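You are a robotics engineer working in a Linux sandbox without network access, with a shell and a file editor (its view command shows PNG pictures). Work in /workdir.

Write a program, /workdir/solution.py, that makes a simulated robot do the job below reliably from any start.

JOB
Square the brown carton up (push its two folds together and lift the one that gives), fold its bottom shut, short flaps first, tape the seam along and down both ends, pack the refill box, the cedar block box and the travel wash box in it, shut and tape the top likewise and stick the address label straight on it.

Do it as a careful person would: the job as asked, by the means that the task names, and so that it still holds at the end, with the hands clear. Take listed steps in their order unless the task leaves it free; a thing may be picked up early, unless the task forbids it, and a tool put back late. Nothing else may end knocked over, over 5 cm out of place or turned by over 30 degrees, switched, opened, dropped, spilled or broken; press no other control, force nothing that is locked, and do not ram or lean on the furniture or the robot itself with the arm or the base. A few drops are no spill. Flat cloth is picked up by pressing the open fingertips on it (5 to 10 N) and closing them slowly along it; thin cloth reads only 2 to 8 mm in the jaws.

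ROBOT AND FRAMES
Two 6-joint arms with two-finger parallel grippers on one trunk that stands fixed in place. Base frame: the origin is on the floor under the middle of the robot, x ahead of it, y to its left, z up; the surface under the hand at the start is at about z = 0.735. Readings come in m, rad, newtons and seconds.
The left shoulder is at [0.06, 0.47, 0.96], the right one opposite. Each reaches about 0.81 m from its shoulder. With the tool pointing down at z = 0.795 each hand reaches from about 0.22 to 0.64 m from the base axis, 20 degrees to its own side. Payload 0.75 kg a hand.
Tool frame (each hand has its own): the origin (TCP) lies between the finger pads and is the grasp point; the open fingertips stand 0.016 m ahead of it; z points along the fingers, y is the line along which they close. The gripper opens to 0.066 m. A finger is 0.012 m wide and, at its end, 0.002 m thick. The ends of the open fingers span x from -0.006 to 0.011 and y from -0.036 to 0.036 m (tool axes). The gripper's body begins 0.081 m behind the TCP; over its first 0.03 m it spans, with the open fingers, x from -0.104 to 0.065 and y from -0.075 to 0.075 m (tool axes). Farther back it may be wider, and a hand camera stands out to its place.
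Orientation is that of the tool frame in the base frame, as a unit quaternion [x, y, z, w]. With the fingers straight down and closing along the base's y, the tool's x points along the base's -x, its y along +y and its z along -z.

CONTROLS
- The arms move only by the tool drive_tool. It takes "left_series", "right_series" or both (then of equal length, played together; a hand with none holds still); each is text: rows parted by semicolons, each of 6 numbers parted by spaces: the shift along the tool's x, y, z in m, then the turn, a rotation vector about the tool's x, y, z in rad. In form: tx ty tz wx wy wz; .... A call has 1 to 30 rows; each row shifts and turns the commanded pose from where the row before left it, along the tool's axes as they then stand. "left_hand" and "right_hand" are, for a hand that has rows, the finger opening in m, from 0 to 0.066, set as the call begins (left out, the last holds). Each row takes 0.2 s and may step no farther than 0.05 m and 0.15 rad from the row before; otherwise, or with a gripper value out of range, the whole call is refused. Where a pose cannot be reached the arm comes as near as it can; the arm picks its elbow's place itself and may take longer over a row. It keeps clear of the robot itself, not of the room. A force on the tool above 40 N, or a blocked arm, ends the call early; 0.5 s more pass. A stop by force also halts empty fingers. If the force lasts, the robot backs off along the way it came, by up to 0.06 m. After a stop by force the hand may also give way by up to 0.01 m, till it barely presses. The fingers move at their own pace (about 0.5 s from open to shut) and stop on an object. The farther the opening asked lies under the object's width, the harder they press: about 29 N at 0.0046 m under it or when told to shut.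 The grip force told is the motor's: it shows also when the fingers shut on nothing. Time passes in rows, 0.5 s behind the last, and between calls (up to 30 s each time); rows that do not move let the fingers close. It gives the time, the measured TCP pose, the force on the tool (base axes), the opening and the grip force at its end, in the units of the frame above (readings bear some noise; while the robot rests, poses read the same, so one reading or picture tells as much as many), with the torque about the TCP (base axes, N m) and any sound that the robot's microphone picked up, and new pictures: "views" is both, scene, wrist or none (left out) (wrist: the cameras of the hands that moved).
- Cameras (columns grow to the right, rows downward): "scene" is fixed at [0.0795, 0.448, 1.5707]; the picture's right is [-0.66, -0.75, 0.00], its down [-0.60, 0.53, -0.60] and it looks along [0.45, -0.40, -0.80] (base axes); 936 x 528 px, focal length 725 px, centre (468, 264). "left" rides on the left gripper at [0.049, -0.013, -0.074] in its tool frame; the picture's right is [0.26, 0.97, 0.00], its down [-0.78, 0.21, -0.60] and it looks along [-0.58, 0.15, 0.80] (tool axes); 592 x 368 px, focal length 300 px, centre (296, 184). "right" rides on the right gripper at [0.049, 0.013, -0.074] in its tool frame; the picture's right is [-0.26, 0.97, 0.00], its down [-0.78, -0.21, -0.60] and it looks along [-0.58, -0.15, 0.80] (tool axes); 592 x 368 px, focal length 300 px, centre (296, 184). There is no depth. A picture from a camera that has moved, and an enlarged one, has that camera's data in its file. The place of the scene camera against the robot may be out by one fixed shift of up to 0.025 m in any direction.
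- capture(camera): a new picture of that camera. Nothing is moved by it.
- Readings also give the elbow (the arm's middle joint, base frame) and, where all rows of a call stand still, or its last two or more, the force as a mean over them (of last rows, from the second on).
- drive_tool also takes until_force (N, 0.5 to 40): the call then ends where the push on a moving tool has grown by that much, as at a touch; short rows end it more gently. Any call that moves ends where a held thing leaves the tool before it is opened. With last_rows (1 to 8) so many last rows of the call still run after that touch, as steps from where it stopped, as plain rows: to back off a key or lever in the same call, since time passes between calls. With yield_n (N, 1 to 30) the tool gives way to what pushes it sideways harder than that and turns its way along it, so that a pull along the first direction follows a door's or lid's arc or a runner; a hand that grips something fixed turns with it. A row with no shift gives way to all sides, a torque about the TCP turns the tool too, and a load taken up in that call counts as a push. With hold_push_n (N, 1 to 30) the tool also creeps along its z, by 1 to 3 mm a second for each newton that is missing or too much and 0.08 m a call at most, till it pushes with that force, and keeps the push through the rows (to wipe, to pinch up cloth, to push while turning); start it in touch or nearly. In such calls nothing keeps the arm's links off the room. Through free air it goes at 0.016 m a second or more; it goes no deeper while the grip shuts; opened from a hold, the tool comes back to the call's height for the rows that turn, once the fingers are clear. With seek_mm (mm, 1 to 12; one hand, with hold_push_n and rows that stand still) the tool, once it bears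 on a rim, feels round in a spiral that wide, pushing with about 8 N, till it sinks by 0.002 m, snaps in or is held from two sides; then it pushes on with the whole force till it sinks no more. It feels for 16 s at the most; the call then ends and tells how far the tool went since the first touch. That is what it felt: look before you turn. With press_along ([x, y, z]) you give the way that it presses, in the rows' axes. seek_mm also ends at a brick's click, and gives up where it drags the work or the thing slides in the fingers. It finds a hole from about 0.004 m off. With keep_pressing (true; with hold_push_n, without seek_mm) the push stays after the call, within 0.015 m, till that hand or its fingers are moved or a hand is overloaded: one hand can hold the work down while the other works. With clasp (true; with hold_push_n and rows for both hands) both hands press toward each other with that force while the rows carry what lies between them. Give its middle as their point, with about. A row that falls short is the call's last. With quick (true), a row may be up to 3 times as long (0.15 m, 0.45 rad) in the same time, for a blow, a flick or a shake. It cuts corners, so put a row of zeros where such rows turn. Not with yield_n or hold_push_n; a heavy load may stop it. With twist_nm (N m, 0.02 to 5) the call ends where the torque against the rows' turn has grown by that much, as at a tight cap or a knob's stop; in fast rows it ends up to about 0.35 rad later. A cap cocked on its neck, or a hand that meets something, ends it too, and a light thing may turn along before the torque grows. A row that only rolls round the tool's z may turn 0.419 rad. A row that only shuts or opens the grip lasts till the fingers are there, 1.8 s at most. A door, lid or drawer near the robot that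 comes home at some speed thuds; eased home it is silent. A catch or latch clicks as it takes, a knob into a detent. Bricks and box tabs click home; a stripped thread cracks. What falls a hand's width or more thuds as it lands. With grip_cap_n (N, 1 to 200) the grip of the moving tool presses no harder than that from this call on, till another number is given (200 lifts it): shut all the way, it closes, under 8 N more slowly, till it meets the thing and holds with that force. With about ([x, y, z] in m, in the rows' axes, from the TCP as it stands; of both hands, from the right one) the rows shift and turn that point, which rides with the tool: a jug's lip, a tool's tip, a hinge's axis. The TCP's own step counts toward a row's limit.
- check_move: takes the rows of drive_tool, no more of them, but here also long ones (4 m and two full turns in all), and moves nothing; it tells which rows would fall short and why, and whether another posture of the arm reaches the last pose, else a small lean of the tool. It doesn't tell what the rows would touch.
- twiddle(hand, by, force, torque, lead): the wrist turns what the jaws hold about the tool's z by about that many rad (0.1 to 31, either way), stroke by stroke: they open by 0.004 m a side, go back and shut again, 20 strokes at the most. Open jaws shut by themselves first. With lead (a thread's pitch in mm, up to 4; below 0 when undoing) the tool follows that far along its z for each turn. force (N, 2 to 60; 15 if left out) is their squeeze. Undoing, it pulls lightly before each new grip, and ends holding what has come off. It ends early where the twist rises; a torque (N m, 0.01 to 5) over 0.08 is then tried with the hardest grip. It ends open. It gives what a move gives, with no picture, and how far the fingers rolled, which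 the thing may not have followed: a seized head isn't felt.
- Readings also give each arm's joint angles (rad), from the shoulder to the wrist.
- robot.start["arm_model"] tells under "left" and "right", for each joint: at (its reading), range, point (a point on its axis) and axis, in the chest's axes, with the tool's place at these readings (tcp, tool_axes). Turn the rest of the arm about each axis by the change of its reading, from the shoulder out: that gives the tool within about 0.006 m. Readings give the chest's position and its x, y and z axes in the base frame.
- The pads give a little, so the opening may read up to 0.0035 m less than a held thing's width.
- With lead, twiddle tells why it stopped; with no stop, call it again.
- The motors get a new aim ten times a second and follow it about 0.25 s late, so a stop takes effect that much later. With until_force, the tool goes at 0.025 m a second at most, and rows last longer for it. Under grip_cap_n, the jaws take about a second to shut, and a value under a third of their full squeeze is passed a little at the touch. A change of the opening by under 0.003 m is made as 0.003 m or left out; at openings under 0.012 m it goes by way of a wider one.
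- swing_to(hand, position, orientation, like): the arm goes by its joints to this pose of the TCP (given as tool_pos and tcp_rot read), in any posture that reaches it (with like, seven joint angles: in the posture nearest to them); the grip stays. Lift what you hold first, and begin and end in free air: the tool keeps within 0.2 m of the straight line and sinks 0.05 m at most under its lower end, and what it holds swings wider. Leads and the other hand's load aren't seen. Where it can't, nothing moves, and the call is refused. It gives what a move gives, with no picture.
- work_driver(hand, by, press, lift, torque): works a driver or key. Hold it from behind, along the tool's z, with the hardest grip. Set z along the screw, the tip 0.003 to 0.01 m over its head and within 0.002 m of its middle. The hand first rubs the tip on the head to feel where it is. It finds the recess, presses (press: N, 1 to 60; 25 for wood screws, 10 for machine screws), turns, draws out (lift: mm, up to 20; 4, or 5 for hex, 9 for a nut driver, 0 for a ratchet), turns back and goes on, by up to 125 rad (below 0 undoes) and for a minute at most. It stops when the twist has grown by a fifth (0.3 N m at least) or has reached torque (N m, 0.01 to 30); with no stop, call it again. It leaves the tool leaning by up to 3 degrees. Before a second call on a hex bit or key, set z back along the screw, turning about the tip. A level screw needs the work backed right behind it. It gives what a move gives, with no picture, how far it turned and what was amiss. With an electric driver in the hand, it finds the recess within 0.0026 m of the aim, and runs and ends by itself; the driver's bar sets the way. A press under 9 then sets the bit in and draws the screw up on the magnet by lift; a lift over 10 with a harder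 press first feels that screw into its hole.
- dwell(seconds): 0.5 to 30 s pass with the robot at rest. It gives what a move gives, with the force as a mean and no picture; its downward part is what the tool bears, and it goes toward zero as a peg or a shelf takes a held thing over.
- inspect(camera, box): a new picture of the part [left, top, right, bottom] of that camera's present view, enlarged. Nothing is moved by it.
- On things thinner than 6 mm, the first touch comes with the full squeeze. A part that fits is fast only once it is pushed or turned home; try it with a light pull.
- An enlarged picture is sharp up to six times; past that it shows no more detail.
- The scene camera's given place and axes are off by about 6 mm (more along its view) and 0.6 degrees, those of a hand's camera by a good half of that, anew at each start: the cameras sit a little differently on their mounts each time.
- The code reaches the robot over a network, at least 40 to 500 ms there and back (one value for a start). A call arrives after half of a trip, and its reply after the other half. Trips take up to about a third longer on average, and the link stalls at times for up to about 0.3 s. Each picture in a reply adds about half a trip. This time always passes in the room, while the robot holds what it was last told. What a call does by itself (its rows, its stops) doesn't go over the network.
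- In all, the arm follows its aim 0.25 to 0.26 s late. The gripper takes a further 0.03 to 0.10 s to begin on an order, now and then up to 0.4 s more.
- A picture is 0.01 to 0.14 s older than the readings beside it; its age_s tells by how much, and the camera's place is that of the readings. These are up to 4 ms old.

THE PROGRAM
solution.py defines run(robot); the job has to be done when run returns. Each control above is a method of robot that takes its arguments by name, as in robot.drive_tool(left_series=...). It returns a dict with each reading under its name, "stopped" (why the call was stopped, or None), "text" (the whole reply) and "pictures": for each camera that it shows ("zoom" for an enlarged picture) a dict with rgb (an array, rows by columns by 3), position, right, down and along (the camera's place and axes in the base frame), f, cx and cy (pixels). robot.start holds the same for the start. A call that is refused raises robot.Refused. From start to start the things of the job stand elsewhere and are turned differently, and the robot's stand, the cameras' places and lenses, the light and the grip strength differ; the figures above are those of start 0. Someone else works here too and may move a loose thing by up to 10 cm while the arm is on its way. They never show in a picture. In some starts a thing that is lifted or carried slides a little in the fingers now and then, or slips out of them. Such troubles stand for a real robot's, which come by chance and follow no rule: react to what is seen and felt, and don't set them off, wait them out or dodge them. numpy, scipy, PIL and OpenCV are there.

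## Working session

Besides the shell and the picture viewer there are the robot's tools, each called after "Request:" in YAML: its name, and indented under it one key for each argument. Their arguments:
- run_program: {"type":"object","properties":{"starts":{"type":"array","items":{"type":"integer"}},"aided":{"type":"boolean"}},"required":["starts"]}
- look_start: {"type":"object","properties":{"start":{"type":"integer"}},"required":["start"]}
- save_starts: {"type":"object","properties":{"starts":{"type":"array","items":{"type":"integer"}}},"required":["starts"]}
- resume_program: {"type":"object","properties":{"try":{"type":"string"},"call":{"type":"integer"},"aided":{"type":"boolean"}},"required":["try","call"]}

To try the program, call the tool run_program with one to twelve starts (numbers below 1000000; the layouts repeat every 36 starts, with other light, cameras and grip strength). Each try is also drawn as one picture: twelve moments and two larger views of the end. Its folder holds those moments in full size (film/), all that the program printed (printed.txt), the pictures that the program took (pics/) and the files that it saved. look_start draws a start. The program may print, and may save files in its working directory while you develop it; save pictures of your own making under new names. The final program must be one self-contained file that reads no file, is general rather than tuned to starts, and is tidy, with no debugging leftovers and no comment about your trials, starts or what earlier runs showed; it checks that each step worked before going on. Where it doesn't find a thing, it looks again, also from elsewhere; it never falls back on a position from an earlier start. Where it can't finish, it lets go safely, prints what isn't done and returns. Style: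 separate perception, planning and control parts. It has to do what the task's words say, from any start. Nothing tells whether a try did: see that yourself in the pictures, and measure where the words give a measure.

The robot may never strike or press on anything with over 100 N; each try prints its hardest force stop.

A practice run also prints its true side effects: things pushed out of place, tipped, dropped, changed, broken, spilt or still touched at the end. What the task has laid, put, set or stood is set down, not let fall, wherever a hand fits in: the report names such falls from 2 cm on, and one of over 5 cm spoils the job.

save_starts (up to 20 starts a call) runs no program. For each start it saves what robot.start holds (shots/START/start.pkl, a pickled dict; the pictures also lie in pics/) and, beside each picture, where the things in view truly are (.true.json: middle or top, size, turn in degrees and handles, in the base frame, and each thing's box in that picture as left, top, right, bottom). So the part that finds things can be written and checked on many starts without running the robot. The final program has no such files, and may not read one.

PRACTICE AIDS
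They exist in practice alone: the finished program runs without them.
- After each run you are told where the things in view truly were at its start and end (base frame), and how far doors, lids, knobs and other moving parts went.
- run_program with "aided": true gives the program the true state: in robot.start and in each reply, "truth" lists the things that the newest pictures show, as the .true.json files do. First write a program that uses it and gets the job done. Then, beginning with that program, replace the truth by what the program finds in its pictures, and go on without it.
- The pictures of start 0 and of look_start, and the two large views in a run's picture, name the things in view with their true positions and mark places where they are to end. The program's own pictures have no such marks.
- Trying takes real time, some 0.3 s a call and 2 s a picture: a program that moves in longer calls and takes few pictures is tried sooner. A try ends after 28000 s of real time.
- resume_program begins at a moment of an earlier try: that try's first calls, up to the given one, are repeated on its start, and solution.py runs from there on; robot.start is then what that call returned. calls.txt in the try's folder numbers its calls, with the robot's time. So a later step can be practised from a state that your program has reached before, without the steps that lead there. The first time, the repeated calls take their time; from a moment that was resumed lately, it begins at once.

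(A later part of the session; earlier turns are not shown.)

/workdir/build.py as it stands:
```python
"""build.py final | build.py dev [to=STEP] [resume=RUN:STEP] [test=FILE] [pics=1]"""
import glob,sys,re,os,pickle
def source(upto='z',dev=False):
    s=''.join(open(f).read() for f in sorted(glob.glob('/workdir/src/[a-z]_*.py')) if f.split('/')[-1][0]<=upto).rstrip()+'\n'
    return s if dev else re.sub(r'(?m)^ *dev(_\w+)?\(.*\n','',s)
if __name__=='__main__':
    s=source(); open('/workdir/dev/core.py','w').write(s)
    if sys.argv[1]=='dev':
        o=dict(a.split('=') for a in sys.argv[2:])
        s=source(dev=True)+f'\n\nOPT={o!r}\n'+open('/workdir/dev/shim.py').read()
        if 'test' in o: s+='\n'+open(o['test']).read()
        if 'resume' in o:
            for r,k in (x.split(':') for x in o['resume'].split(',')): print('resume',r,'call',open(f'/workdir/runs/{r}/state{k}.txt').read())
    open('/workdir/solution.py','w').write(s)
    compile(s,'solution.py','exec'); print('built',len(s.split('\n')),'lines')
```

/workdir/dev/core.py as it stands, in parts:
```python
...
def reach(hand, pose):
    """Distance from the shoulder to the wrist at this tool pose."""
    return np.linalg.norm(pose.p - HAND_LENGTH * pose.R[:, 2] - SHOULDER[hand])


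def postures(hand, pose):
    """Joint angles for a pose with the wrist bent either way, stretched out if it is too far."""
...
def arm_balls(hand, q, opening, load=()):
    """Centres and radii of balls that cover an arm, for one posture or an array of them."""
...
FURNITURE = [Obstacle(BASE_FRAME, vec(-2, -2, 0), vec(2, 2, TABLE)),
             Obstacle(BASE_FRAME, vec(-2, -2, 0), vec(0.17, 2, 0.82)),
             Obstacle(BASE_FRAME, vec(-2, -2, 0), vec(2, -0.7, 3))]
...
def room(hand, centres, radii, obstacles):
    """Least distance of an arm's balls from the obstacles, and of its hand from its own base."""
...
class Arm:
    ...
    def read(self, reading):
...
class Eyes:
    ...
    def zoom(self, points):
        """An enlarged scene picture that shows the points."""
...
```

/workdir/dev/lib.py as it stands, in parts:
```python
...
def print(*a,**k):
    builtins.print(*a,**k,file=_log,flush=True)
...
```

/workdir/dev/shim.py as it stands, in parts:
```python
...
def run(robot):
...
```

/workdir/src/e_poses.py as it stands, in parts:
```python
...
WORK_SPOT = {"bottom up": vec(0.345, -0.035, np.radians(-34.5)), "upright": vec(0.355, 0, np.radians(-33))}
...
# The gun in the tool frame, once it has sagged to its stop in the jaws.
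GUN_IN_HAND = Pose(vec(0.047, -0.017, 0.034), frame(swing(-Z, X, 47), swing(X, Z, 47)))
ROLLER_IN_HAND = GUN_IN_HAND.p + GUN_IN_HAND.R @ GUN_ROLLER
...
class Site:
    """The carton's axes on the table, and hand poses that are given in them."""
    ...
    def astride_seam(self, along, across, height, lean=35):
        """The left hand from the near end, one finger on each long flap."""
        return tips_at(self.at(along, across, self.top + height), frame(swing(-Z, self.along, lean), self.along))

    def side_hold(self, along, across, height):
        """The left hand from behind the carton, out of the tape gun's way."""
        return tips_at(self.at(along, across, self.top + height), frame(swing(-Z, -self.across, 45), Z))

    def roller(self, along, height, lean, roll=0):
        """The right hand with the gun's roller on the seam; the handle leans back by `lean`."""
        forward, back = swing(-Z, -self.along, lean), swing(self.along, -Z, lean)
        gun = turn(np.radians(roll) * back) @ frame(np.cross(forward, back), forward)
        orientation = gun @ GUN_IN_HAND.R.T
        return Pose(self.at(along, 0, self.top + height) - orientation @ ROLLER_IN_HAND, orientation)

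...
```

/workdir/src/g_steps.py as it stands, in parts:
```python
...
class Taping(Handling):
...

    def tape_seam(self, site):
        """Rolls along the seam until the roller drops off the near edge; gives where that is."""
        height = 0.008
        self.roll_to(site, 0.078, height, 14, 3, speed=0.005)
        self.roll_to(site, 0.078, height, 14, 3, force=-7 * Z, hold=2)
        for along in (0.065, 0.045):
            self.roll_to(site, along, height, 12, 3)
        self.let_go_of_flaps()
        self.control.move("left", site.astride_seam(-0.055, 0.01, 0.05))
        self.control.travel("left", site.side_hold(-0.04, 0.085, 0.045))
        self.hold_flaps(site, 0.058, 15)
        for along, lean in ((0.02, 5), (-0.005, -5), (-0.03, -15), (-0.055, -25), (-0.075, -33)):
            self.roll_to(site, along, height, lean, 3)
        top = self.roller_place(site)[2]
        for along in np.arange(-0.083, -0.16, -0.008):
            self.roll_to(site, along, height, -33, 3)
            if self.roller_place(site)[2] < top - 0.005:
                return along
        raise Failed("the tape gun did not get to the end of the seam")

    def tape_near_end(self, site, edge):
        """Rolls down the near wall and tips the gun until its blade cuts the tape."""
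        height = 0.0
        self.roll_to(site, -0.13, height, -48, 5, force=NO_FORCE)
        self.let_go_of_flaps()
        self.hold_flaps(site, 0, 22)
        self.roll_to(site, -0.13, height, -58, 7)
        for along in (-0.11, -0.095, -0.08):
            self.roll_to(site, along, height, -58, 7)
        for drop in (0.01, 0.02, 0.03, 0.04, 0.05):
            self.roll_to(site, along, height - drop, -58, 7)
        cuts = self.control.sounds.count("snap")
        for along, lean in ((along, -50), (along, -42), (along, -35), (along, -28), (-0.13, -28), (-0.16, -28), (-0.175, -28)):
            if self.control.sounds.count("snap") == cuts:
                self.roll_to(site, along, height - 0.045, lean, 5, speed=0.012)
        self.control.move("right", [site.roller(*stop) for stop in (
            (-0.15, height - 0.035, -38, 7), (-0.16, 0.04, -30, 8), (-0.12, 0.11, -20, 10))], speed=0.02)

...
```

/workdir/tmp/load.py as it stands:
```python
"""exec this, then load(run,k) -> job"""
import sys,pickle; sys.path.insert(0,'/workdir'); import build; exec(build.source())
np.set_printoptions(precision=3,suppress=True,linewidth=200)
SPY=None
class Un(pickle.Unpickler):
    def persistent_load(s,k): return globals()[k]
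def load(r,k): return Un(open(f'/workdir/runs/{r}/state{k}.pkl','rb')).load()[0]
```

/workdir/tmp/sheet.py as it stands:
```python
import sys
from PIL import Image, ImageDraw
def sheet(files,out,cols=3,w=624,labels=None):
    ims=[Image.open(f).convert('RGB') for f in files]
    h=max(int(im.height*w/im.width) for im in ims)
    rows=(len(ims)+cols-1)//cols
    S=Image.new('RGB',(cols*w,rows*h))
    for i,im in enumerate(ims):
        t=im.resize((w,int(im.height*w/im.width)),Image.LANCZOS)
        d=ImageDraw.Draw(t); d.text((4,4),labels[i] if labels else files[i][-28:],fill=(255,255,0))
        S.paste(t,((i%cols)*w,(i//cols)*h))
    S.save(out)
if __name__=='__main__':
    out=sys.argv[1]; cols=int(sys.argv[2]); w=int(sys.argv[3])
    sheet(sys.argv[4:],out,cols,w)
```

```bash
cd /workdir && cat runs/083_start3/log.txt | cut -c1-200
```

```text
282   see r gun 0.76(9 2 -0)
288 gun 21.6 [0.1 -0.6 0.5] 
293   roll 150 -35 32 [154 -2 -38] P [0 0 2] rips 0 | gam 31 roll 3 tilt 92 roller (150 4 -41) c(-2 -10 -0)  
295   roll 110 -35 32 [128 0 -40] P [-3 1 -2] rips 0 | gam 31 roll 3 tilt 92 roller (124 5 -43) c(-2 -10 -0)  
297   roll 78 -35 32 [110 0 -42] P [-6 0 -1] rips 0 | gam 23 roll 4 tilt 93 roller (123 2 -57) c(-2 -10 -0)  
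299   roll 78 -20 32 [110 -2 -32] P [-6 -3 2] rips 1 | gam 22 roll 3 tilt 93 roller (124 -0 -48) c(-2 -10 -0)  
301   roll 78 -5 32 [110 -2 -16] P [-6 -3 2] rips 2 | gam 22 roll 4 tilt 93 roller (124 3 -32) c(-2 -10 -0)  
303   roll 78 5 32 [109 -2 -8] P [-6 -4 3] rips 2 | gam 22 roll 3 tilt 93 roller (124 -0 -24) c(-2 -10 -0)  
305   roll 78 10 32 [110 -1 -1] P [-6 -3 2] rips 3 | gam 23 roll 4 tilt 93 roller (122 2 -15) c(-2 -10 -0)  
307   roll 78 15 32 [110 -1 0] P [-6 -7 4] rips 3 | gam 22 roll 3 tilt 93 roller (123 1 -16) c(-2 -10 -0)  
309   roll 78 20 32 [110 -1 7] P [-6 -6 4] rips 3 | gam 22 roll 4 tilt 93 roller (124 1 -10) c(-2 -10 -0)  
311   roll 78 25 32 [109 -1 17] P [-6 -3 1] rips 3 | gam 22 roll 4 tilt 93 roller (123 4 -0) c(-2 -10 -0)  
313   roll 78 30 32 [95 0 26] P [-3 -2 0] rips 3 | gam 30 roll 2 tilt 92 roller (74 5 21) c(-2 -10 -0)  
315   roll 78 35 32 [76 1 33] P [1 -3 3] rips 3 | gam 31 roll 3 tilt 92 roller (73 7 27) c(-2 -10 -0)  
317   roll 78 35 14 [78 1 30] P [0 0 0] rips 3 | gam 13 roll 3 tilt 93 roller (77 8 28) c(-1 -9 -0)  
319   roll 78 8 14 [77 3 15] P [0 -1 -2] rips 3 | gam 13 roll 6 tilt 96 roller (73 7 13) c(-1 -9 -0)  
321   roll 78 8 14 [80 3 14] P [-1 -5 -6] rips 3 | gam 14 roll 7 tilt 96 roller (74 8 13) c(-1 -9 -0)  
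323   roll 65 8 12 [71 0 13] P [-1 -1 -8] rips 3 | gam 12 roll 6 tilt 97 roller (63 5 12) c(-1 -9 -0)  
325   roll 45 8 12 [50 3 13] P [-1 -2 -6] rips 3 | gam 12 roll 7 tilt 97 roller (41 9 13) c(-1 -9 -0)  
336   roll 20 8 5 [25 3 13] P [-1 -2 -7] rips 3 | gam 5 roll 7 tilt 97 roller (16 9 13) c(-2 -10 -0)  
   !! 337 heard: snap
338   roll -5 8 -5 [0 2 13] P [-1 0 -9] rips 3 | gam -5 roll 6 tilt 96 roller (-8 6 13) c(-2 -10 -0)  
340   roll -30 8 -15 [-23 2 12] P [-1 0 -11] rips 3 | gam -15 roll 5 tilt 96 roller (-30 6 13) c(-2 -10 -0)  
342   roll -55 8 -25 [-48 2 11] P [-1 -1 -10] rips 3 | gam -27 roll 5 tilt 95 roller (-51 6 12) c(-2 -10 -0)  
344   roll -75 8 -33 [-70 1 9] P [0 -4 -7] rips 4 | gam -35 roll 5 tilt 94 roller (-70 3 12) c(-2 -10 -0)  
346   roll -83 8 -33 [-77 2 8] P [0 -4 -7] rips 4 | gam -35 roll 4 tilt 94 roller (-78 2 12) c(-2 -10 -0)  
348   roll -91 8 -33 [-86 2 9] P [0 -4 -7] rips 5 | gam -35 roll 4 tilt 94 roller (-86 4 12) c(-2 -10 -0)  
350   roll -99 8 -33 [-95 1 8] P [0 -3 -7] rips 5 | gam -35 roll 4 tilt 94 roller (-95 2 12) c(-2 -10 -0)  
352   roll -107 8 -33 [-104 1 8] P [0 -2 -6] rips 6 | gam -35 roll 4 tilt 94 roller (-103 1 12) c(-2 -10 -0)  
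354   roll -115 8 -33 [-112 1 8] P [0 -2 -8] rips 6 | gam -35 roll 5 tilt 94 roller (-112 4 13) c(-2 -10 -0)  
356   roll -123 8 -33 [-129 -6 -6] P [1 -1 -3] rips 6 | gam -33 roll 4 tilt 92 roller (-134 -2 -4) c(-2 -10 -0)  
358   roll -130 0 -48 [-134 -1 -3] P [0 2 0] rips 6 | gam -48 roll 7 tilt 94 roller (-139 4 0) c(-2 -10 -0)  
366   roll -130 0 -58 [-133 -2 -4] P [0 2 1] rips 6 | gam -58 roll 8 tilt 94 roller (-138 -0 -1) c(-2 -8 -0)  
368   roll -110 0 -58 [-122 -1 -6] P [3 -1 1] rips 6 | gam -56 roll 10 tilt 94 roller (-131 5 -5) c(-2 -8 -0)  
370   roll -95 0 -58 [-115 -3 -9] P [4 0 1] rips 6 | gam -53 roll 12 tilt 95 roller (-131 7 -16) c(-2 -8 -0)  
372   roll -80 0 -58 [-109 -3 -9] P [6 2 0] rips 7 | gam -50 roll 12 tilt 96 roller (-131 5 -23) c(-2 -8 -0)  
374   roll -80 -10 -58 [-108 -2 -18] P [6 1 0] rips 7 | gam -50 roll 12 tilt 96 roller (-130 7 -31) c(-2 -8 -0)  
376   roll -80 -20 -58 [-108 -3 -27] P [5 2 0] rips 8 | gam -50 roll 12 tilt 96 roller (-131 7 -40) c(-2 -8 -0)  
378   roll -80 -30 -58 [-108 -3 -37] P [6 2 0] rips 8 | gam -49 roll 12 tilt 96 roller (-131 5 -50) c(-2 -8 -0)  
380   roll -80 -40 -58 [-108 -4 -47] P [5 1 1] rips 8 | gam -49 roll 12 tilt 96 roller (-131 5 -61) c(-2 -8 -0)  
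382   roll -80 -50 -58 [-107 -2 -56] P [6 0 0] rips 8 | gam -49 roll 12 tilt 97 roller (-131 5 -71) c(-3 -8 -0)  
   !! 383 heard: snap
384   roll -80 -45 -50 [-107 -1 -51] P [6 -1 -2] rips 8 | gam -42 roll 10 tilt 97 roller (-130 8 -63) c(-3 -8 -0)  
386 tape 8 2 C[0.292, -0.098, 0.876] y-37 t90 bbf=90 btf=3 fbf=90 lbf=93 lw=88 rbf=94
399   see r gun 0.71(7 2 1)
403   see l car 0.70(6 3 0) [87 89 91 79 91]
404   zoom
=== 6 tape the bottom done: call 404 t 551 cpu 3
```

```bash
cd /workdir && ls runs/083_start3/pics/*zoom.png | sed 's/.*\///' | tr '\n' ' '; python3 - <<'E'
import glob,subprocess
f=sorted(glob.glob('/workdir/runs/083_start3/pics/*zoom.png'))
subprocess.run(['python3','tmp/sheet.py','tmp/s1.png','3','620']+[f[i] for i in (11,16,19,22,33,-1)])
E
```

```text
337_zoom.png 339_zoom.png 341_zoom.png 343_zoom.png 345_zoom.png 347_zoom.png 349_zoom.png 351_zoom.png 353_zoom.png 355_zoom.png 357_zoom.png 359_zoom.png 361_zoom.png 363_zoom.png 366_zoom.png 368_zoom.png 370_zoom.png 382_zoom.png 384_zoom.png 386_zoom.png 388_zoom.png 390_zoom.png 392_zoom.png 394_zoom.png 396_zoom.png 398_zoom.png 400_zoom.png 402_zoom.png 404_zoom.png 413_zoom.png 415_zoom.png 417_zoom.png 419_zoom.png 421_zoom.png 423_zoom.png 425_zoom.png 427_zoom.png 429_zoom.png 431_zoom.png 452_zoom.png 
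```

View /workdir/tmp/s1.png

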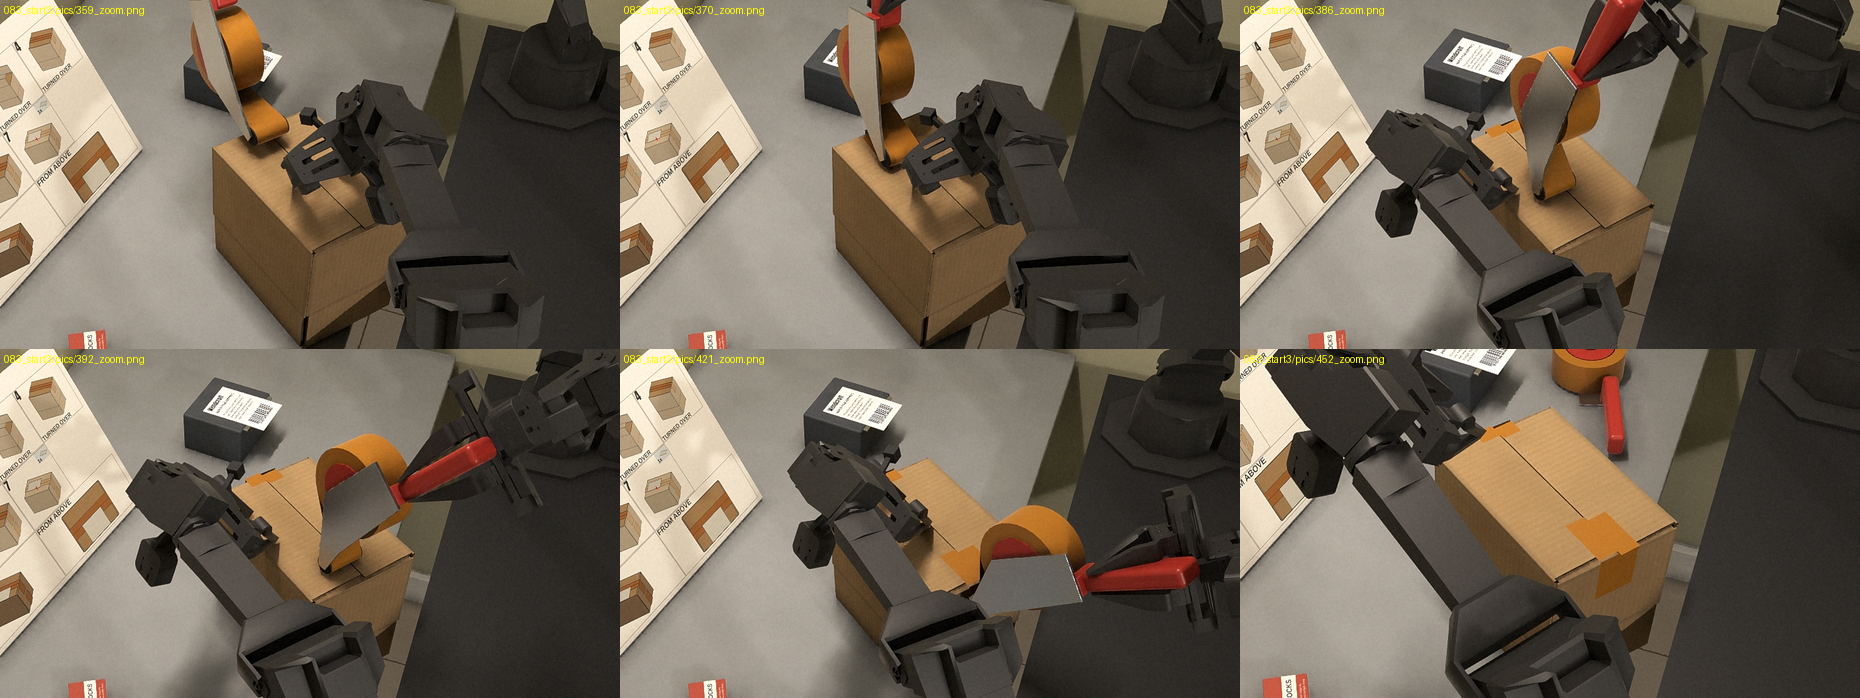

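```bash
cd /workdir && python3 - <<'E'
p='src/g_steps.py'; s=open(p).read()
a=s.index('    def tape_seam'); b=s.index('    def tape_near_end')
t=s[a:b].replace("14, 3,","14, -2,").replace("12, 3)","12, -2)").replace("lean, 3)","lean, -1)").replace("-33, 3)","-33, 0)")
s=s[:a]+t+s[b:]
s=s.replace("for along in (0.065, 0.045):","for along in (0.07, 0.062, 0.054, 0.045):")
open(p,'w').write(s)
E
python3 build.py dev resume=081_start3:5,080_start26:4,080_start0:4 to=6 gun=1 zoom=1
```

```text
resume 081_start3 call 279
resume 080_start26 call 187
resume 080_start0 call 216
built 2377 lines
```

Request:
resume_program:
  try: "080_start26"
  call: 187
  aided: true

```text
start 26: the program ran to its end; ended at 529 s after 212 calls; force stops 0; side effects: none; picture: runs/084_start26/film.png
truly, at the start (base frame, m): brown carton middle [0.435, 0.12, 0.737], turned -90.0 degrees; refill box middle [0.344, 0.383, 0.755], turned -164.0 degrees; brown carton inside top [0.375, 0.12, 0.813], turned -90.0 degrees; cedar block box middle [0.652, 0.31, 0.75], turned 152.0 degrees; travel wash box middle [0.649, 0.154, 0.752], turned -96.0 degrees; address label middle [0.565, -0.275, 0.81], turned -90.0 degrees; brown carton back bottom flap middle [0.331, -0.03, 0.746], turned to 0.0 degrees (shut 90.0, open 0.0); brown carton back wall middle [0.435, -0.03, 0.746], turned to 178.0 degrees (shut 90.0, open 0.0); brown carton front bottom flap middle [0.331, 0.12, 0.737], turned to 0.0 degrees (shut 90.0, open 0.0); brown carton left bottom flap middle [0.335, 0.155, 0.743], turned to 0.0 degrees (shut 90.0, open 0.0); brown carton back top flap middle [0.539, -0.03, 0.746], turned to 0.0 degrees (shut 90.0, open 0.0); brown carton left wall middle [0.435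, 0.155, 0.743], turned to 2.0 degrees (shut 90.0, open 0.0); red tape gun middle [0.383, -0.316, 0.764], turned -70.0 degrees; brown carton left top flap middle [0.535, 0.155, 0.743], turned to 0.0 degrees (shut 90.0, open 0.0); brown carton front top flap middle [0.539, 0.12, 0.737], turned to 0.0 degrees (shut 90.0, open 0.0); label feeder middle [0.591, -0.275, 0.772], turned -90.0 degrees
truly, at the end (base frame, m): brown carton middle [0.291, -0.108, 0.876], turned -38.0 degrees; refill box middle [0.344, 0.383, 0.755], turned -164.0 degrees; brown carton inside top [0.338, -0.048, 0.936], turned -38.0 degrees; cedar block box middle [0.652, 0.31, 0.75], turned 152.0 degrees; travel wash box middle [0.524, 0.319, 0.752], turned -87.0 degrees; address label middle [0.565, -0.275, 0.81], turned -90.0 degrees; brown carton back bottom flap middle [0.367, -0.021, 0.942], turned to 90.4 degrees (shut 90.0, open 0.0); brown carton right bottom flap middle [0.4, -0.094, 0.936], turned to 93.1 degrees (shut 90.0, open 0.0); brown carton left bottom flap middle [0.282, -0.006, 0.937], turned to 91.8 degrees (shut 90.0, open 0.0); brown carton front bottom flap middle [0.314, -0.078, 0.942], turned to 90.3 degrees (shut 90.0, open 0.0); brown carton back wall middle [0.39, 0.009, 0.876], turned to 92.4 degrees (shut 90.0, open 0.0); brown carton right wall middle [0.429, -0.119, 0.876], turned to 87.6 degrees (shut 90.0, open 0.0); brown carton left wall middle [0.253, 0.019, 0.876], turned to 87.6 degrees (shut 90.0, open 0.0); brown carton back top flap middle [0.39, 0.008, 0.773], turned to 0.8 degrees (shut 90.0, open 0.0); brown carton left top flap middle [0.253, 0.019, 0.777], turned to 0.0 degrees (shut 90.0, open 0.0); brown carton front top flap middle [0.292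, -0.107, 0.773], turned to 1.8 degrees (shut 90.0, open 0.0)
truly, parts that move: brown carton back bottom flap turns from 90 (shut) to 0 (open) degrees: 0 at the start, -8.9 to 90.4 on the way, 90.4 at the end; brown carton back wall turns from 90 (shut) to 0 (open) degrees: 178 at the start, 45 to 178 on the way, 92.4 at the end; brown carton front bottom flap turns from 90 (shut) to 0 (open) degrees: 0 at the start, -3.1 to 90.5 on the way, 90.3 at the end; brown carton left bottom flap turns from 90 (shut) to 0 (open) degrees: 0 at the start, 0 to 157.2 on the way, 91.8 at the end; brown carton back top flap turns from 90 (shut) to 0 (open) degrees: 0 at the start, -0.1 to 1.9 on the way, 0.8 at the end; brown carton left wall turns from 90 (shut) to 0 (open) degrees: 2 at the start, 2 to 135 on the way, 87.6 at the end; brown carton left top flap turns from 90 (shut) to 0 (open) degrees: 0 at the start, 0 to 0 on the way, 0 at the end; brown carton front top flap turns from 90 (shut) to 0 (open) degrees: 0 at the start, 0 to 2.3 on the way, 1.8 at the end
ALL DONE
```

```bash
cd /workdir && cat runs/084_start26/log.txt | cut -c1-200
```

```text
190   see r car 0.76(7 4 1) [89 -1 92 -1 92]
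196   see l car 0.96(6 4 1) [89 -1 92 -1 92]
201 end pinch -1 2.5 [-1.4 -1.7 -2.9] 
207 crease 74 2.6 [-2.4 -2.4 -1.5] [-0.4 1.4 0.0] C[0.293, -0.1, 0.876] y-38 t90 bbf=-1 fbf=75 lbf=92 lw=89 rbf=93
210 let go C[0.293, -0.1, 0.876] y-38 t90 bbf=-1 fbf=76 ftf=1 lbf=92 lw=89 rbf=93
212 flat [29.9 -19.2 0.5] C[0.293, -0.1, 0.876] y-38 t90 bbf=-1 fbf=90 lbf=94 lw=89 rbf=93
215 rest C[0.292, -0.101, 0.876] y-38 t90 bbf=-1 fbf=50 ftf=1 lbf=92 lw=87 rbf=93
218   see r car 0.79(7 5 1) [88 50 92  0 91]
224   see l car 0.75(5 6 1) [88 50 93 -1 91]
229 end pinch 1 2.6 [-0.4 0.7 -5.5] 
235 crease 74 2.6 [2.4 -0.4 -0.2] [0.5 -1.1 0.7] C[0.293, -0.106, 0.876] y-38 t90 bbf=74 fbf=50 lbf=92 lw=87 rbf=93
238 let go C[0.293, -0.106, 0.876] y-38 t90 bbf=74 btf=1 fbf=50 lbf=92 lw=87 rbf=93
240 flat [30.1 16.2 0.7] C[0.291, -0.109, 0.876] y-38 t90 bbf=90 fbf=50 lbf=92 lw=87 rbf=93
243 rest C[0.291, -0.108, 0.876] y-38 t90 bbf=49 btf=1 fbf=50 lbf=92 lw=87 rbf=93
246   see r car 0.94(6 6 1) [88 54 92 54 91]
250   see l car 0.77(6 7 1) [88 49 92 50 88]
258 held [-10.7 2.5 0.1] C[0.291, -0.108, 0.876] y-38 t90 bbf=90 btf=1 fbf=90 ftf=2 lbf=92 lw=88 rbf=93
259   shot left
262   see r car 0.85(6 6 0) [87 89 91 89 91]
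=== 5 fold the bottom's long flaps done: call 262 t 380 cpu 5
265   see r gun 0.76(8 6 0)
269 gun 21.7 [0.5 -0.2 -0.3] 
276   roll 150 -35 32 [153 0 -35] P [-1 -2 1] rips 0 | gam 31 roll 4 tilt 92 roller (153 2 -36) c(-1 -9 -0)  
278   roll 110 -35 32 [123 0 -36] P [-3 -3 1] rips 0 | gam 29 roll 4 tilt 93 roller (126 0 -39) c(-1 -9 -0)  
280   roll 78 -35 32 [105 0 -37] P [-6 -3 0] rips 1 | gam 22 roll 4 tilt 93 roller (126 -1 -54) c(-1 -9 -0)  
282   roll 78 -20 32 [106 0 -23] P [-5 -1 0] rips 2 | gam 22 roll 4 tilt 93 roller (126 -1 -39) c(-1 -9 -0)  
284   roll 78 -5 32 [105 -1 -12] P [-6 -4 2] rips 2 | gam 22 roll 4 tilt 93 roller (124 -2 -26) c(-1 -9 -0)  
286   roll 78 5 32 [105 -1 0] P [-5 -2 0] rips 3 | gam 22 roll 4 tilt 93 roller (124 -2 -14) c(-1 -9 -0)  
288   roll 78 10 32 [105 0 4] P [-5 -4 2] rips 3 | gam 22 roll 3 tilt 93 roller (125 -4 -12) c(-1 -9 -0)  
290   roll 78 15 32 [105 -1 8] P [-5 -4 2] rips 3 | gam 22 roll 4 tilt 93 roller (126 -3 -9) c(-1 -9 -0)  
292   roll 78 20 32 [104 -1 17] P [-5 -2 0] rips 4 | gam 22 roll 3 tilt 93 roller (123 -3 0) c(-1 -9 -0)  
294   roll 78 25 32 [76 -1 27] P [1 -1 2] rips 4 | gam 31 roll 3 tilt 92 roller (75 1 24) c(-1 -9 -0)  
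296   roll 78 25 14 [77 0 26] P [0 -2 1] rips 4 | gam 13 roll 3 tilt 93 roller (79 0 23) c(-1 -9 -0)  
298   roll 78 8 14 [76 1 14] P [0 0 -2] rips 4 | gam 13 roll 1 tilt 91 roller (77 0 11) c(-1 -9 -0)  
300   roll 78 8 14 [78 1 13] P [0 -1 -6] rips 5 | gam 14 roll 1 tilt 91 roller (75 0 12) c(-1 -9 -0)  
302   roll 70 8 12 [73 -1 11] P [0 -2 -5] rips 6 | gam 12 roll 1 tilt 91 roller (68 -1 12) c(-1 -9 -0)  
304   roll 62 8 12 [66 -2 11] P [-1 -2 -4] rips 6 | gam 12 roll 1 tilt 91 roller (60 -2 12) c(-1 -9 -0)  
306   roll 54 8 12 [59 -1 11] P [-1 -1 -6] rips 6 | gam 12 roll 0 tilt 90 roller (54 -2 11) c(-1 -9 -0)  
308   roll 45 8 12 [51 0 11] P [-1 0 -8] rips 7 | gam 12 roll 0 tilt 90 roller (46 -2 11) c(-1 -9 -0)  
319   roll 20 8 5 [21 -1 11] P [0 3 -11] rips 8 | gam 6 roll 1 tilt 91 roller (16 -1 11) c(-1 -9 -0)  
321   roll -5 8 -5 [-3 0 12] P [0 -2 -5] rips 10 | gam -4 roll -0 tilt 90 roller (-7 -5 11) c(-1 -9 -0)  
323   roll -30 8 -15 [-27 1 12] P [0 0 -5] rips 11 | gam -15 roll -1 tilt 90 roller (-29 -4 11) c(-1 -9 -0)  
325   roll -55 8 -25 [-51 0 11] P [-1 -3 -4] rips 12 | gam -26 roll -1 tilt 90 roller (-48 -4 12) c(-1 -9 -0)  
327   roll -75 8 -33 [-74 -1 9] P [-1 0 -3] rips 13 | gam -34 roll -2 tilt 90 roller (-71 -7 11) c(-1 -9 -0)  
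329   roll -83 8 -33 [-81 0 9] P [-1 2 -4] rips 14 | gam -34 roll -0 tilt 90 roller (-79 -4 11) c(-1 -9 -0)  
331   roll -91 8 -33 [-91 -3 9] P [0 -1 -3] rips 14 | gam -34 roll -0 tilt 90 roller (-89 -7 11) c(-1 -9 -0)  
333   roll -99 8 -33 [-97 0 9] P [-1 2 -5] rips 14 | gam -34 roll -1 tilt 90 roller (-94 -5 11) c(-1 -9 -0)  
335   roll -107 8 -33 [-104 0 9] P [-1 1 -5] rips 15 | gam -34 roll -1 tilt 90 roller (-102 -5 11) c(-1 -9 -0)  
337   roll -115 8 -33 [-113 -1 9] P [-1 2 -5] rips 15 | gam -34 roll -1 tilt 90 roller (-112 -6 11) c(-1 -9 -0)  
339   roll -123 8 -33 [-129 -6 -3] P [0 3 -1] rips 15 | gam -33 roll -3 tilt 88 roller (-129 -12 -2) c(-1 -9 -0)  
341   roll -130 0 -48 [-132 -3 -5] P [-1 1 4] rips 15 | gam -48 roll 4 tilt 92 roller (-132 -6 -3) c(-1 -9 -0)  
350   roll -130 0 -58 [-133 -2 -3] P [0 2 2] rips 15 | gam -58 roll 6 tilt 93 roller (-134 -4 -1) c(-1 -9 -0)  
352   roll -110 0 -58 [-125 -2 -7] P [2 2 1] rips 15 | gam -56 roll 7 tilt 93 roller (-128 -5 -10) c(-1 -9 -0)  
354   roll -95 0 -58 [-112 -2 -8] P [3 2 2] rips 15 | gam -50 roll 8 tilt 94 roller (-129 -4 -23) c(-1 -9 -0)  
356   roll -80 0 -58 [-102 -4 -9] P [4 2 2] rips 15 | gam -46 roll 4 tilt 99 roller (-128 -20 -35) c(-1 -9 -0)  
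358   roll -80 -10 -58 [-100 -3 -16] P [4 1 2] rips 16 | gam -46 roll 4 tilt 99 roller (-128 -21 -42) c(-1 -9 -0)  
360   roll -80 -20 -58 [-99 -3 -24] P [3 2 2] rips 16 | gam -46 roll 4 tilt 99 roller (-126 -20 -50) c(-1 -9 -0)  
362   roll -80 -30 -58 [-99 -4 -34] P [3 2 2] rips 16 | gam -46 roll 4 tilt 99 roller (-126 -20 -60) c(-1 -9 -0)  
364   roll -80 -40 -58 [-99 -3 -43] P [3 3 1] rips 16 | gam -46 roll 4 tilt 99 roller (-126 -21 -70) c(-1 -9 -0)  
366   roll -80 -50 -58 [-99 -1 -50] P [3 2 0] rips 16 | gam -46 roll 3 tilt 99 roller (-126 -21 -76) c(-1 -9 -0)  
368   roll -80 -45 -50 [-101 -2 -47] P [4 1 -1] rips 16 | gam -39 roll -0 tilt 98 roller (-132 -28 -69) c(-1 -9 -0)  
370   roll -80 -45 -42 [-104 -1 -44] P [4 3 -2] rips 16 | gam -30 roll -0 tilt 97 roller (-138 -28 -62) c(-1 -9 -0)  
372   roll -80 -45 -35 [-105 0 -40] P [5 2 -4] rips 16 | gam -23 roll 2 tilt 96 roller (-141 -22 -54) c(-1 -9 -0)  
374   roll -80 -45 -28 [-107 2 -36] P [5 3 -6] rips 16 | gam -16 roll 2 tilt 96 roller (-142 -20 -46) c(-1 -9 -0)  
376   roll -130 -45 -28 [-133 -2 -45] P [0 3 1] rips 16 | gam -23 roll 5 tilt 97 roller (-150 -5 -53) c(-1 -9 -0)  
378   roll -160 -45 -28 [-162 -3 -45] P [-1 3 2] rips 16 | gam -23 roll 5 tilt 97 roller (-180 -6 -53) c(-1 -9 -0)  
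380   roll -175 -45 -28 [-177 -3 -44] P [-1 3 2] rips 16 | gam -23 roll 5 tilt 97 roller (-196 -5 -53) c(-1 -9 -0)  
   !! 381 heard: snap
382 tape 16 1 C[0.291, -0.108, 0.876] y-38 t90 bbf=90 btf=1 fbf=90 ftf=2 lbf=92 lw=88 rbf=93
   !! 385 left hand out of reach, approached as far as the arm can: row 3 (row 3: the arm is stretched; short by 0.01 m and 0.0 rad)
393   see r gun 0.72(7 5 1)
398   see l car 0.89(8 3 0) [87 88 91 86 91]
399   zoom
=== 6 tape the bottom done: call 399 t 528 cpu 4
```

```bash
cd /workdir && python3 - <<'E'
import glob,subprocess
f=sorted(glob.glob('/workdir/runs/084_start26/pics/*zoom.png')); print(len(f))
subprocess.run(['python3','tmp/sheet.py','tmp/s1.png','3','620']+[f[i] for i in (8,22,33,37,41,-1)])
E
```

```text
46
```

View /workdir/tmp/s1.png

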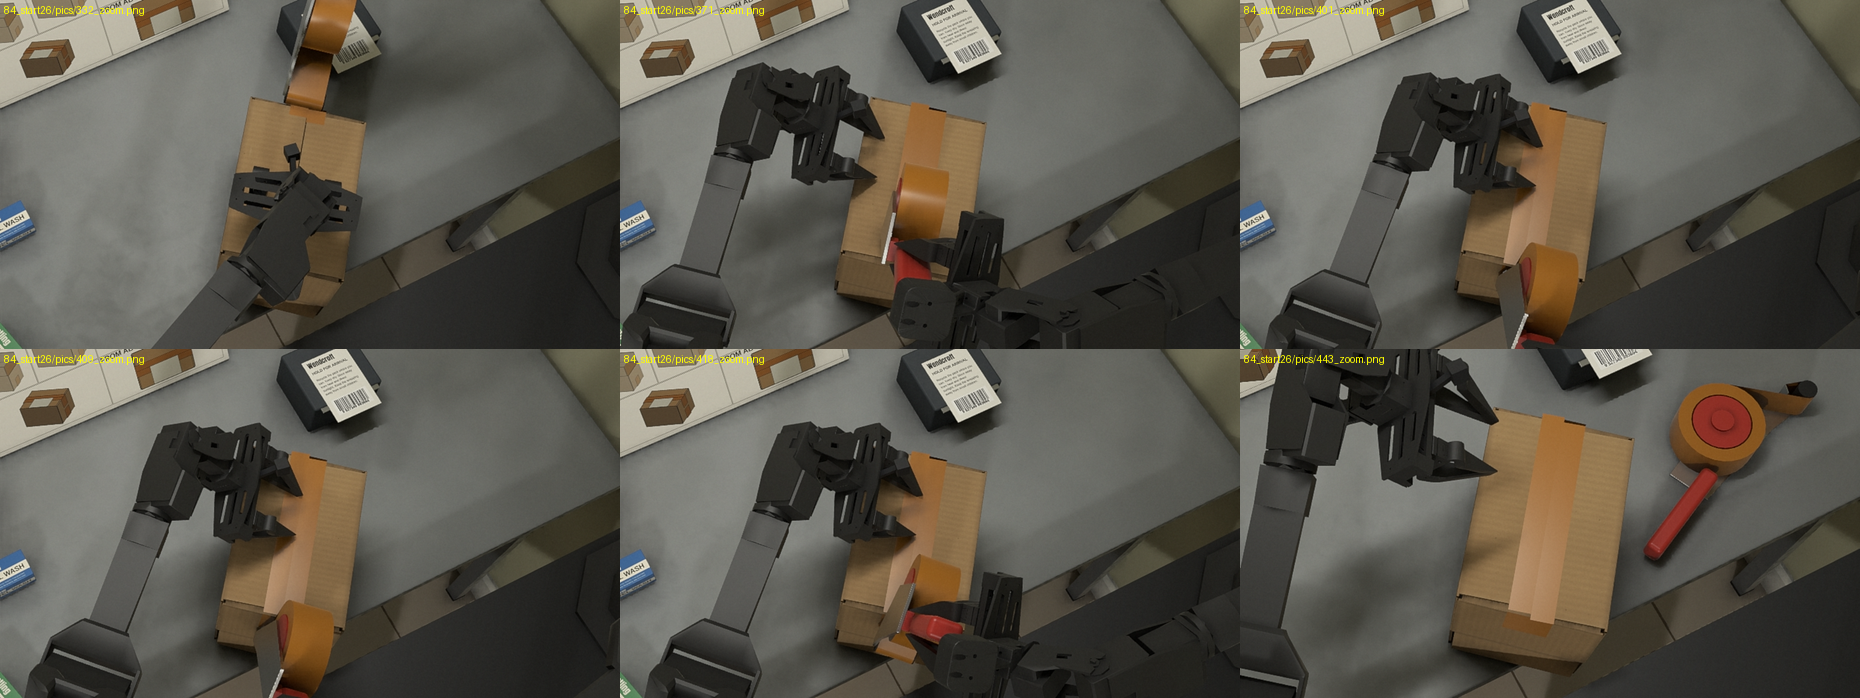

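```bash
cd /workdir
sed -i 's/GUN_IN_HAND = Pose(vec(0.047, -0.017, 0.034), frame(swing(-Z, X, 47), swing(X, Z, 47)))/GUN_IN_HAND = Pose(vec(0.045, -0.017, 0.036), frame(swing(-Z, X, 49.5), swing(X, Z, 49.5)))/' src/e_poses.py
cat > tmp/t1.py <<'E'
exec(open('tmp/load.py').read())
for st in WORK_SPOT:
    site=Site(WORK_SPOT[st],st)
    print(st)
    for a in ((.15,.045,18,7),(.15,-.035,32,2),(.078,.04,32,2),(.078,.03,14,2),(.078,.008,14,1),(.02,.008,5,1),(-.03,.008,-15,1),(-.075,.008,-33,1),(-.125,.008,-33,1),(-.125,.008,-33,3),(-.13,0,-48,7),(-.13,0,-58,11),(-.13,0,-62,11),(-.13,0,-66,12),(-.07,0,-62,11),(-.07,-.05,-62,11),(-.07,-.05,-66,12),(-.175,-.045,-28,8),(-.16,.04,-30,10),(-.12,.11,-20,12)):
        p=site.roller(*a); q=postures('right',p)[0]
        l=[postures('left',site.side_hold(0.025,0,0.004))[0]][0]
        c,r=arm_balls('right',q,0.022); c2,r2=arm_balls('left',l,0.055)
        print(a,round(reach('right',p),3),q.round(2),'room',round(room('right',c,r,FURNITURE),3),'arms',round((np.linalg.norm(c[:,None]-c2,axis=-1)-r2-r[:,None]).min(),3))
    for p in (site.side_hold(.025,.058,.004),site.side_hold(.025,0,.03),site.side_hold(-.04,.085,.045),site.astride_seam(-.01,0,.08,25)): print('left',round(reach('left',p),3),postures('left',p)[0].round(2))
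E
python3 tmp/t1.py
```

```text
bottom up
(0.15, 0.045, 18, 7) 0.562 [ 0.32  0.36  0.96  0.69  1.28 -0.53] room 0.195 arms 0.185
(0.15, -0.035, 32, 2) 0.569 [ 0.24  0.63  0.89  0.86  1.36 -0.58] room 0.184 arms 0.168
(0.078, 0.04, 32, 2) 0.564 [ 0.35  0.45  0.94  0.81  1.37 -0.41] room 0.201 arms 0.138
(0.078, 0.03, 14, 2) 0.549 [ 0.53  0.27  1.07  0.5   1.2  -0.38] room 0.205 arms 0.121
(0.078, 0.008, 14, 1) 0.541 [ 0.53  0.28  1.13  0.5   1.16 -0.41] room 0.205 arms 0.106
(0.02, 0.008, 5, 1) 0.523 [ 0.79  0.16  1.25  0.22  1.03 -0.19] room 0.207 arms 0.057
(-0.03, 0.008, -15, 1) 0.528 [ 1.21  0.18  1.22 -0.4   1.09  0.21] room 0.222 arms 0.076
(-0.075, 0.008, -33, 1) 0.555 [ 1.53  0.39  1.02 -0.8   1.33  0.37] room 0.207 arms 0.12
(-0.125, 0.008, -33, 1) 0.579 [ 1.61  0.53  0.79 -0.82  1.45  0.37] room 0.194 arms 0.121
(-0.125, 0.008, -33, 3) 0.568 [ 1.63  0.47  0.91 -0.84  1.39  0.42] room 0.2 arms 0.128
(-0.13, 0, -48, 7) 0.563 [ 1.76  0.58  0.95 -1.09  1.43  0.47] room 0.19 arms 0.145
(-0.13, 0, -58, 11) 0.551 [ 1.83  0.61  1.06 -1.24  1.43  0.51] room 0.186 arms 0.16
(-0.13, 0, -62, 11) 0.555 [ 1.85  0.66  1.03 -1.28  1.46  0.49] room 0.18 arms 0.162
(-0.13, 0, -66, 12) 0.552 [ 1.87  0.69  1.04 -1.33  1.47  0.49] room 0.177 arms 0.168
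(-0.07, 0, -62, 11) 0.512 [ 1.77  0.49  1.33 -1.31  1.36  0.59] room 0.198 arms 0.161
(-0.07, -0.05, -62, 11) 0.498 [ 1.77  0.54  1.41 -1.35  1.32  0.72] room 0.148 arms 0.175
(-0.07, -0.05, -66, 12) 0.496 [ 1.79  0.58  1.42 -1.39  1.35  0.73] room 0.13 arms 0.184
(-0.175, -0.045, -28, 8) 0.532 [ 1.69  0.4   1.2  -0.9   1.19  0.69] room 0.207 arms 0.149
(-0.16, 0.04, -30, 10) 0.559 [ 1.7   0.37  0.98 -0.88  1.33  0.49] room 0.209 arms 0.157
(-0.12, 0.11, -20, 12) 0.562 [ 1.53  0.2   0.96 -0.67  1.29  0.34] room 0.221 arms 0.188
left 0.565 [0.68 0.76 0.93 0.79 1.43 1.54]
left 0.58 [0.79 0.79 0.78 0.78 1.44 1.7 ]
left 0.514 [0.64 0.46 1.31 0.8  1.4  1.45]
left 0.555 [ 1.15  0.48  1.02 -0.23  1.27 -2.57]
upright
(0.15, 0.045, 18, 7) 0.549 [ 0.38  0.44  1.07  0.73  1.11 -0.63] room 0.203 arms 0.185
(0.15, -0.035, 32, 2) 0.572 [ 0.3   0.78  0.86  0.88  1.25 -0.65] room 0.167 arms 0.168
(0.078, 0.04, 32, 2) 0.557 [ 0.41  0.56  1.    0.84  1.22 -0.51] room 0.192 arms 0.138
(0.078, 0.03, 14, 2) 0.535 [ 0.58  0.37  1.17  0.54  1.02 -0.46] room 0.209 arms 0.121
(0.078, 0.008, 14, 1) 0.531 [ 0.59  0.39  1.2   0.54  0.99 -0.49] room 0.208 arms 0.106
(0.02, 0.008, 5, 1) 0.51 [ 0.82  0.27  1.34  0.24  0.84 -0.24] room 0.217 arms 0.057
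(-0.03, 0.008, -15, 1) 0.514 [ 1.21  0.28  1.31 -0.44  0.9   0.28] room 0.216 arms 0.076
(-0.075, 0.008, -33, 1) 0.546 [ 1.51  0.49  1.1  -0.83  1.17  0.48] room 0.198 arms 0.115
(-0.125, 0.008, -33, 1) 0.57 [ 1.6   0.62  0.89 -0.83  1.29  0.47] room 0.185 arms 0.116
(-0.125, 0.008, -33, 3) 0.558 [ 1.6   0.56  1.   -0.86  1.23  0.53] room 0.191 arms 0.123
(-0.13, 0, -48, 7) 0.559 [ 1.74  0.69  0.98 -1.11  1.32  0.58] room 0.176 arms 0.151
(-0.13, 0, -58, 11) 0.552 [ 1.81  0.75  1.05 -1.27  1.34  0.62] room 0.143 arms 0.174
(-0.13, 0, -62, 11) 0.558 [ 1.82  0.81  1.   -1.31  1.38  0.59] room 0.126 arms 0.177
(-0.13, 0, -66, 12) 0.558 [ 1.84  0.85  1.   -1.36  1.4   0.58] room 0.108 arms 0.183
(-0.07, 0, -62, 11) 0.516 [ 1.74  0.65  1.3  -1.36  1.27  0.71] room 0.126 arms 0.172
(-0.07, -0.05, -62, 11) 0.509 [ 1.74  0.72  1.34 -1.4   1.25  0.83] room 0.076 arms 0.175
(-0.07, -0.05, -66, 12) 0.51 [ 1.77  0.77  1.34 -1.44  1.28  0.83] room 0.058 arms 0.185
(-0.175, -0.045, -28, 8) 0.526 [ 1.67  0.52  1.24 -0.96  1.05  0.81] room 0.176 arms 0.156
(-0.16, 0.04, -30, 10) 0.543 [ 1.67  0.44  1.11 -0.92  1.16  0.62] room 0.203 arms 0.143
(-0.12, 0.11, -20, 12) 0.535 [ 1.51  0.22  1.17 -0.71  1.07  0.46] room 0.22 arms 0.159
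left 0.533 [0.62 0.76 1.18 0.83 1.28 1.33]
left 0.543 [0.73 0.74 1.12 0.82 1.26 1.47]
left 0.476 [0.57 0.48 1.53 0.83 1.27 1.24]
left 0.501 [ 1.1   0.4   1.39 -0.26  0.98 -2.51]
```

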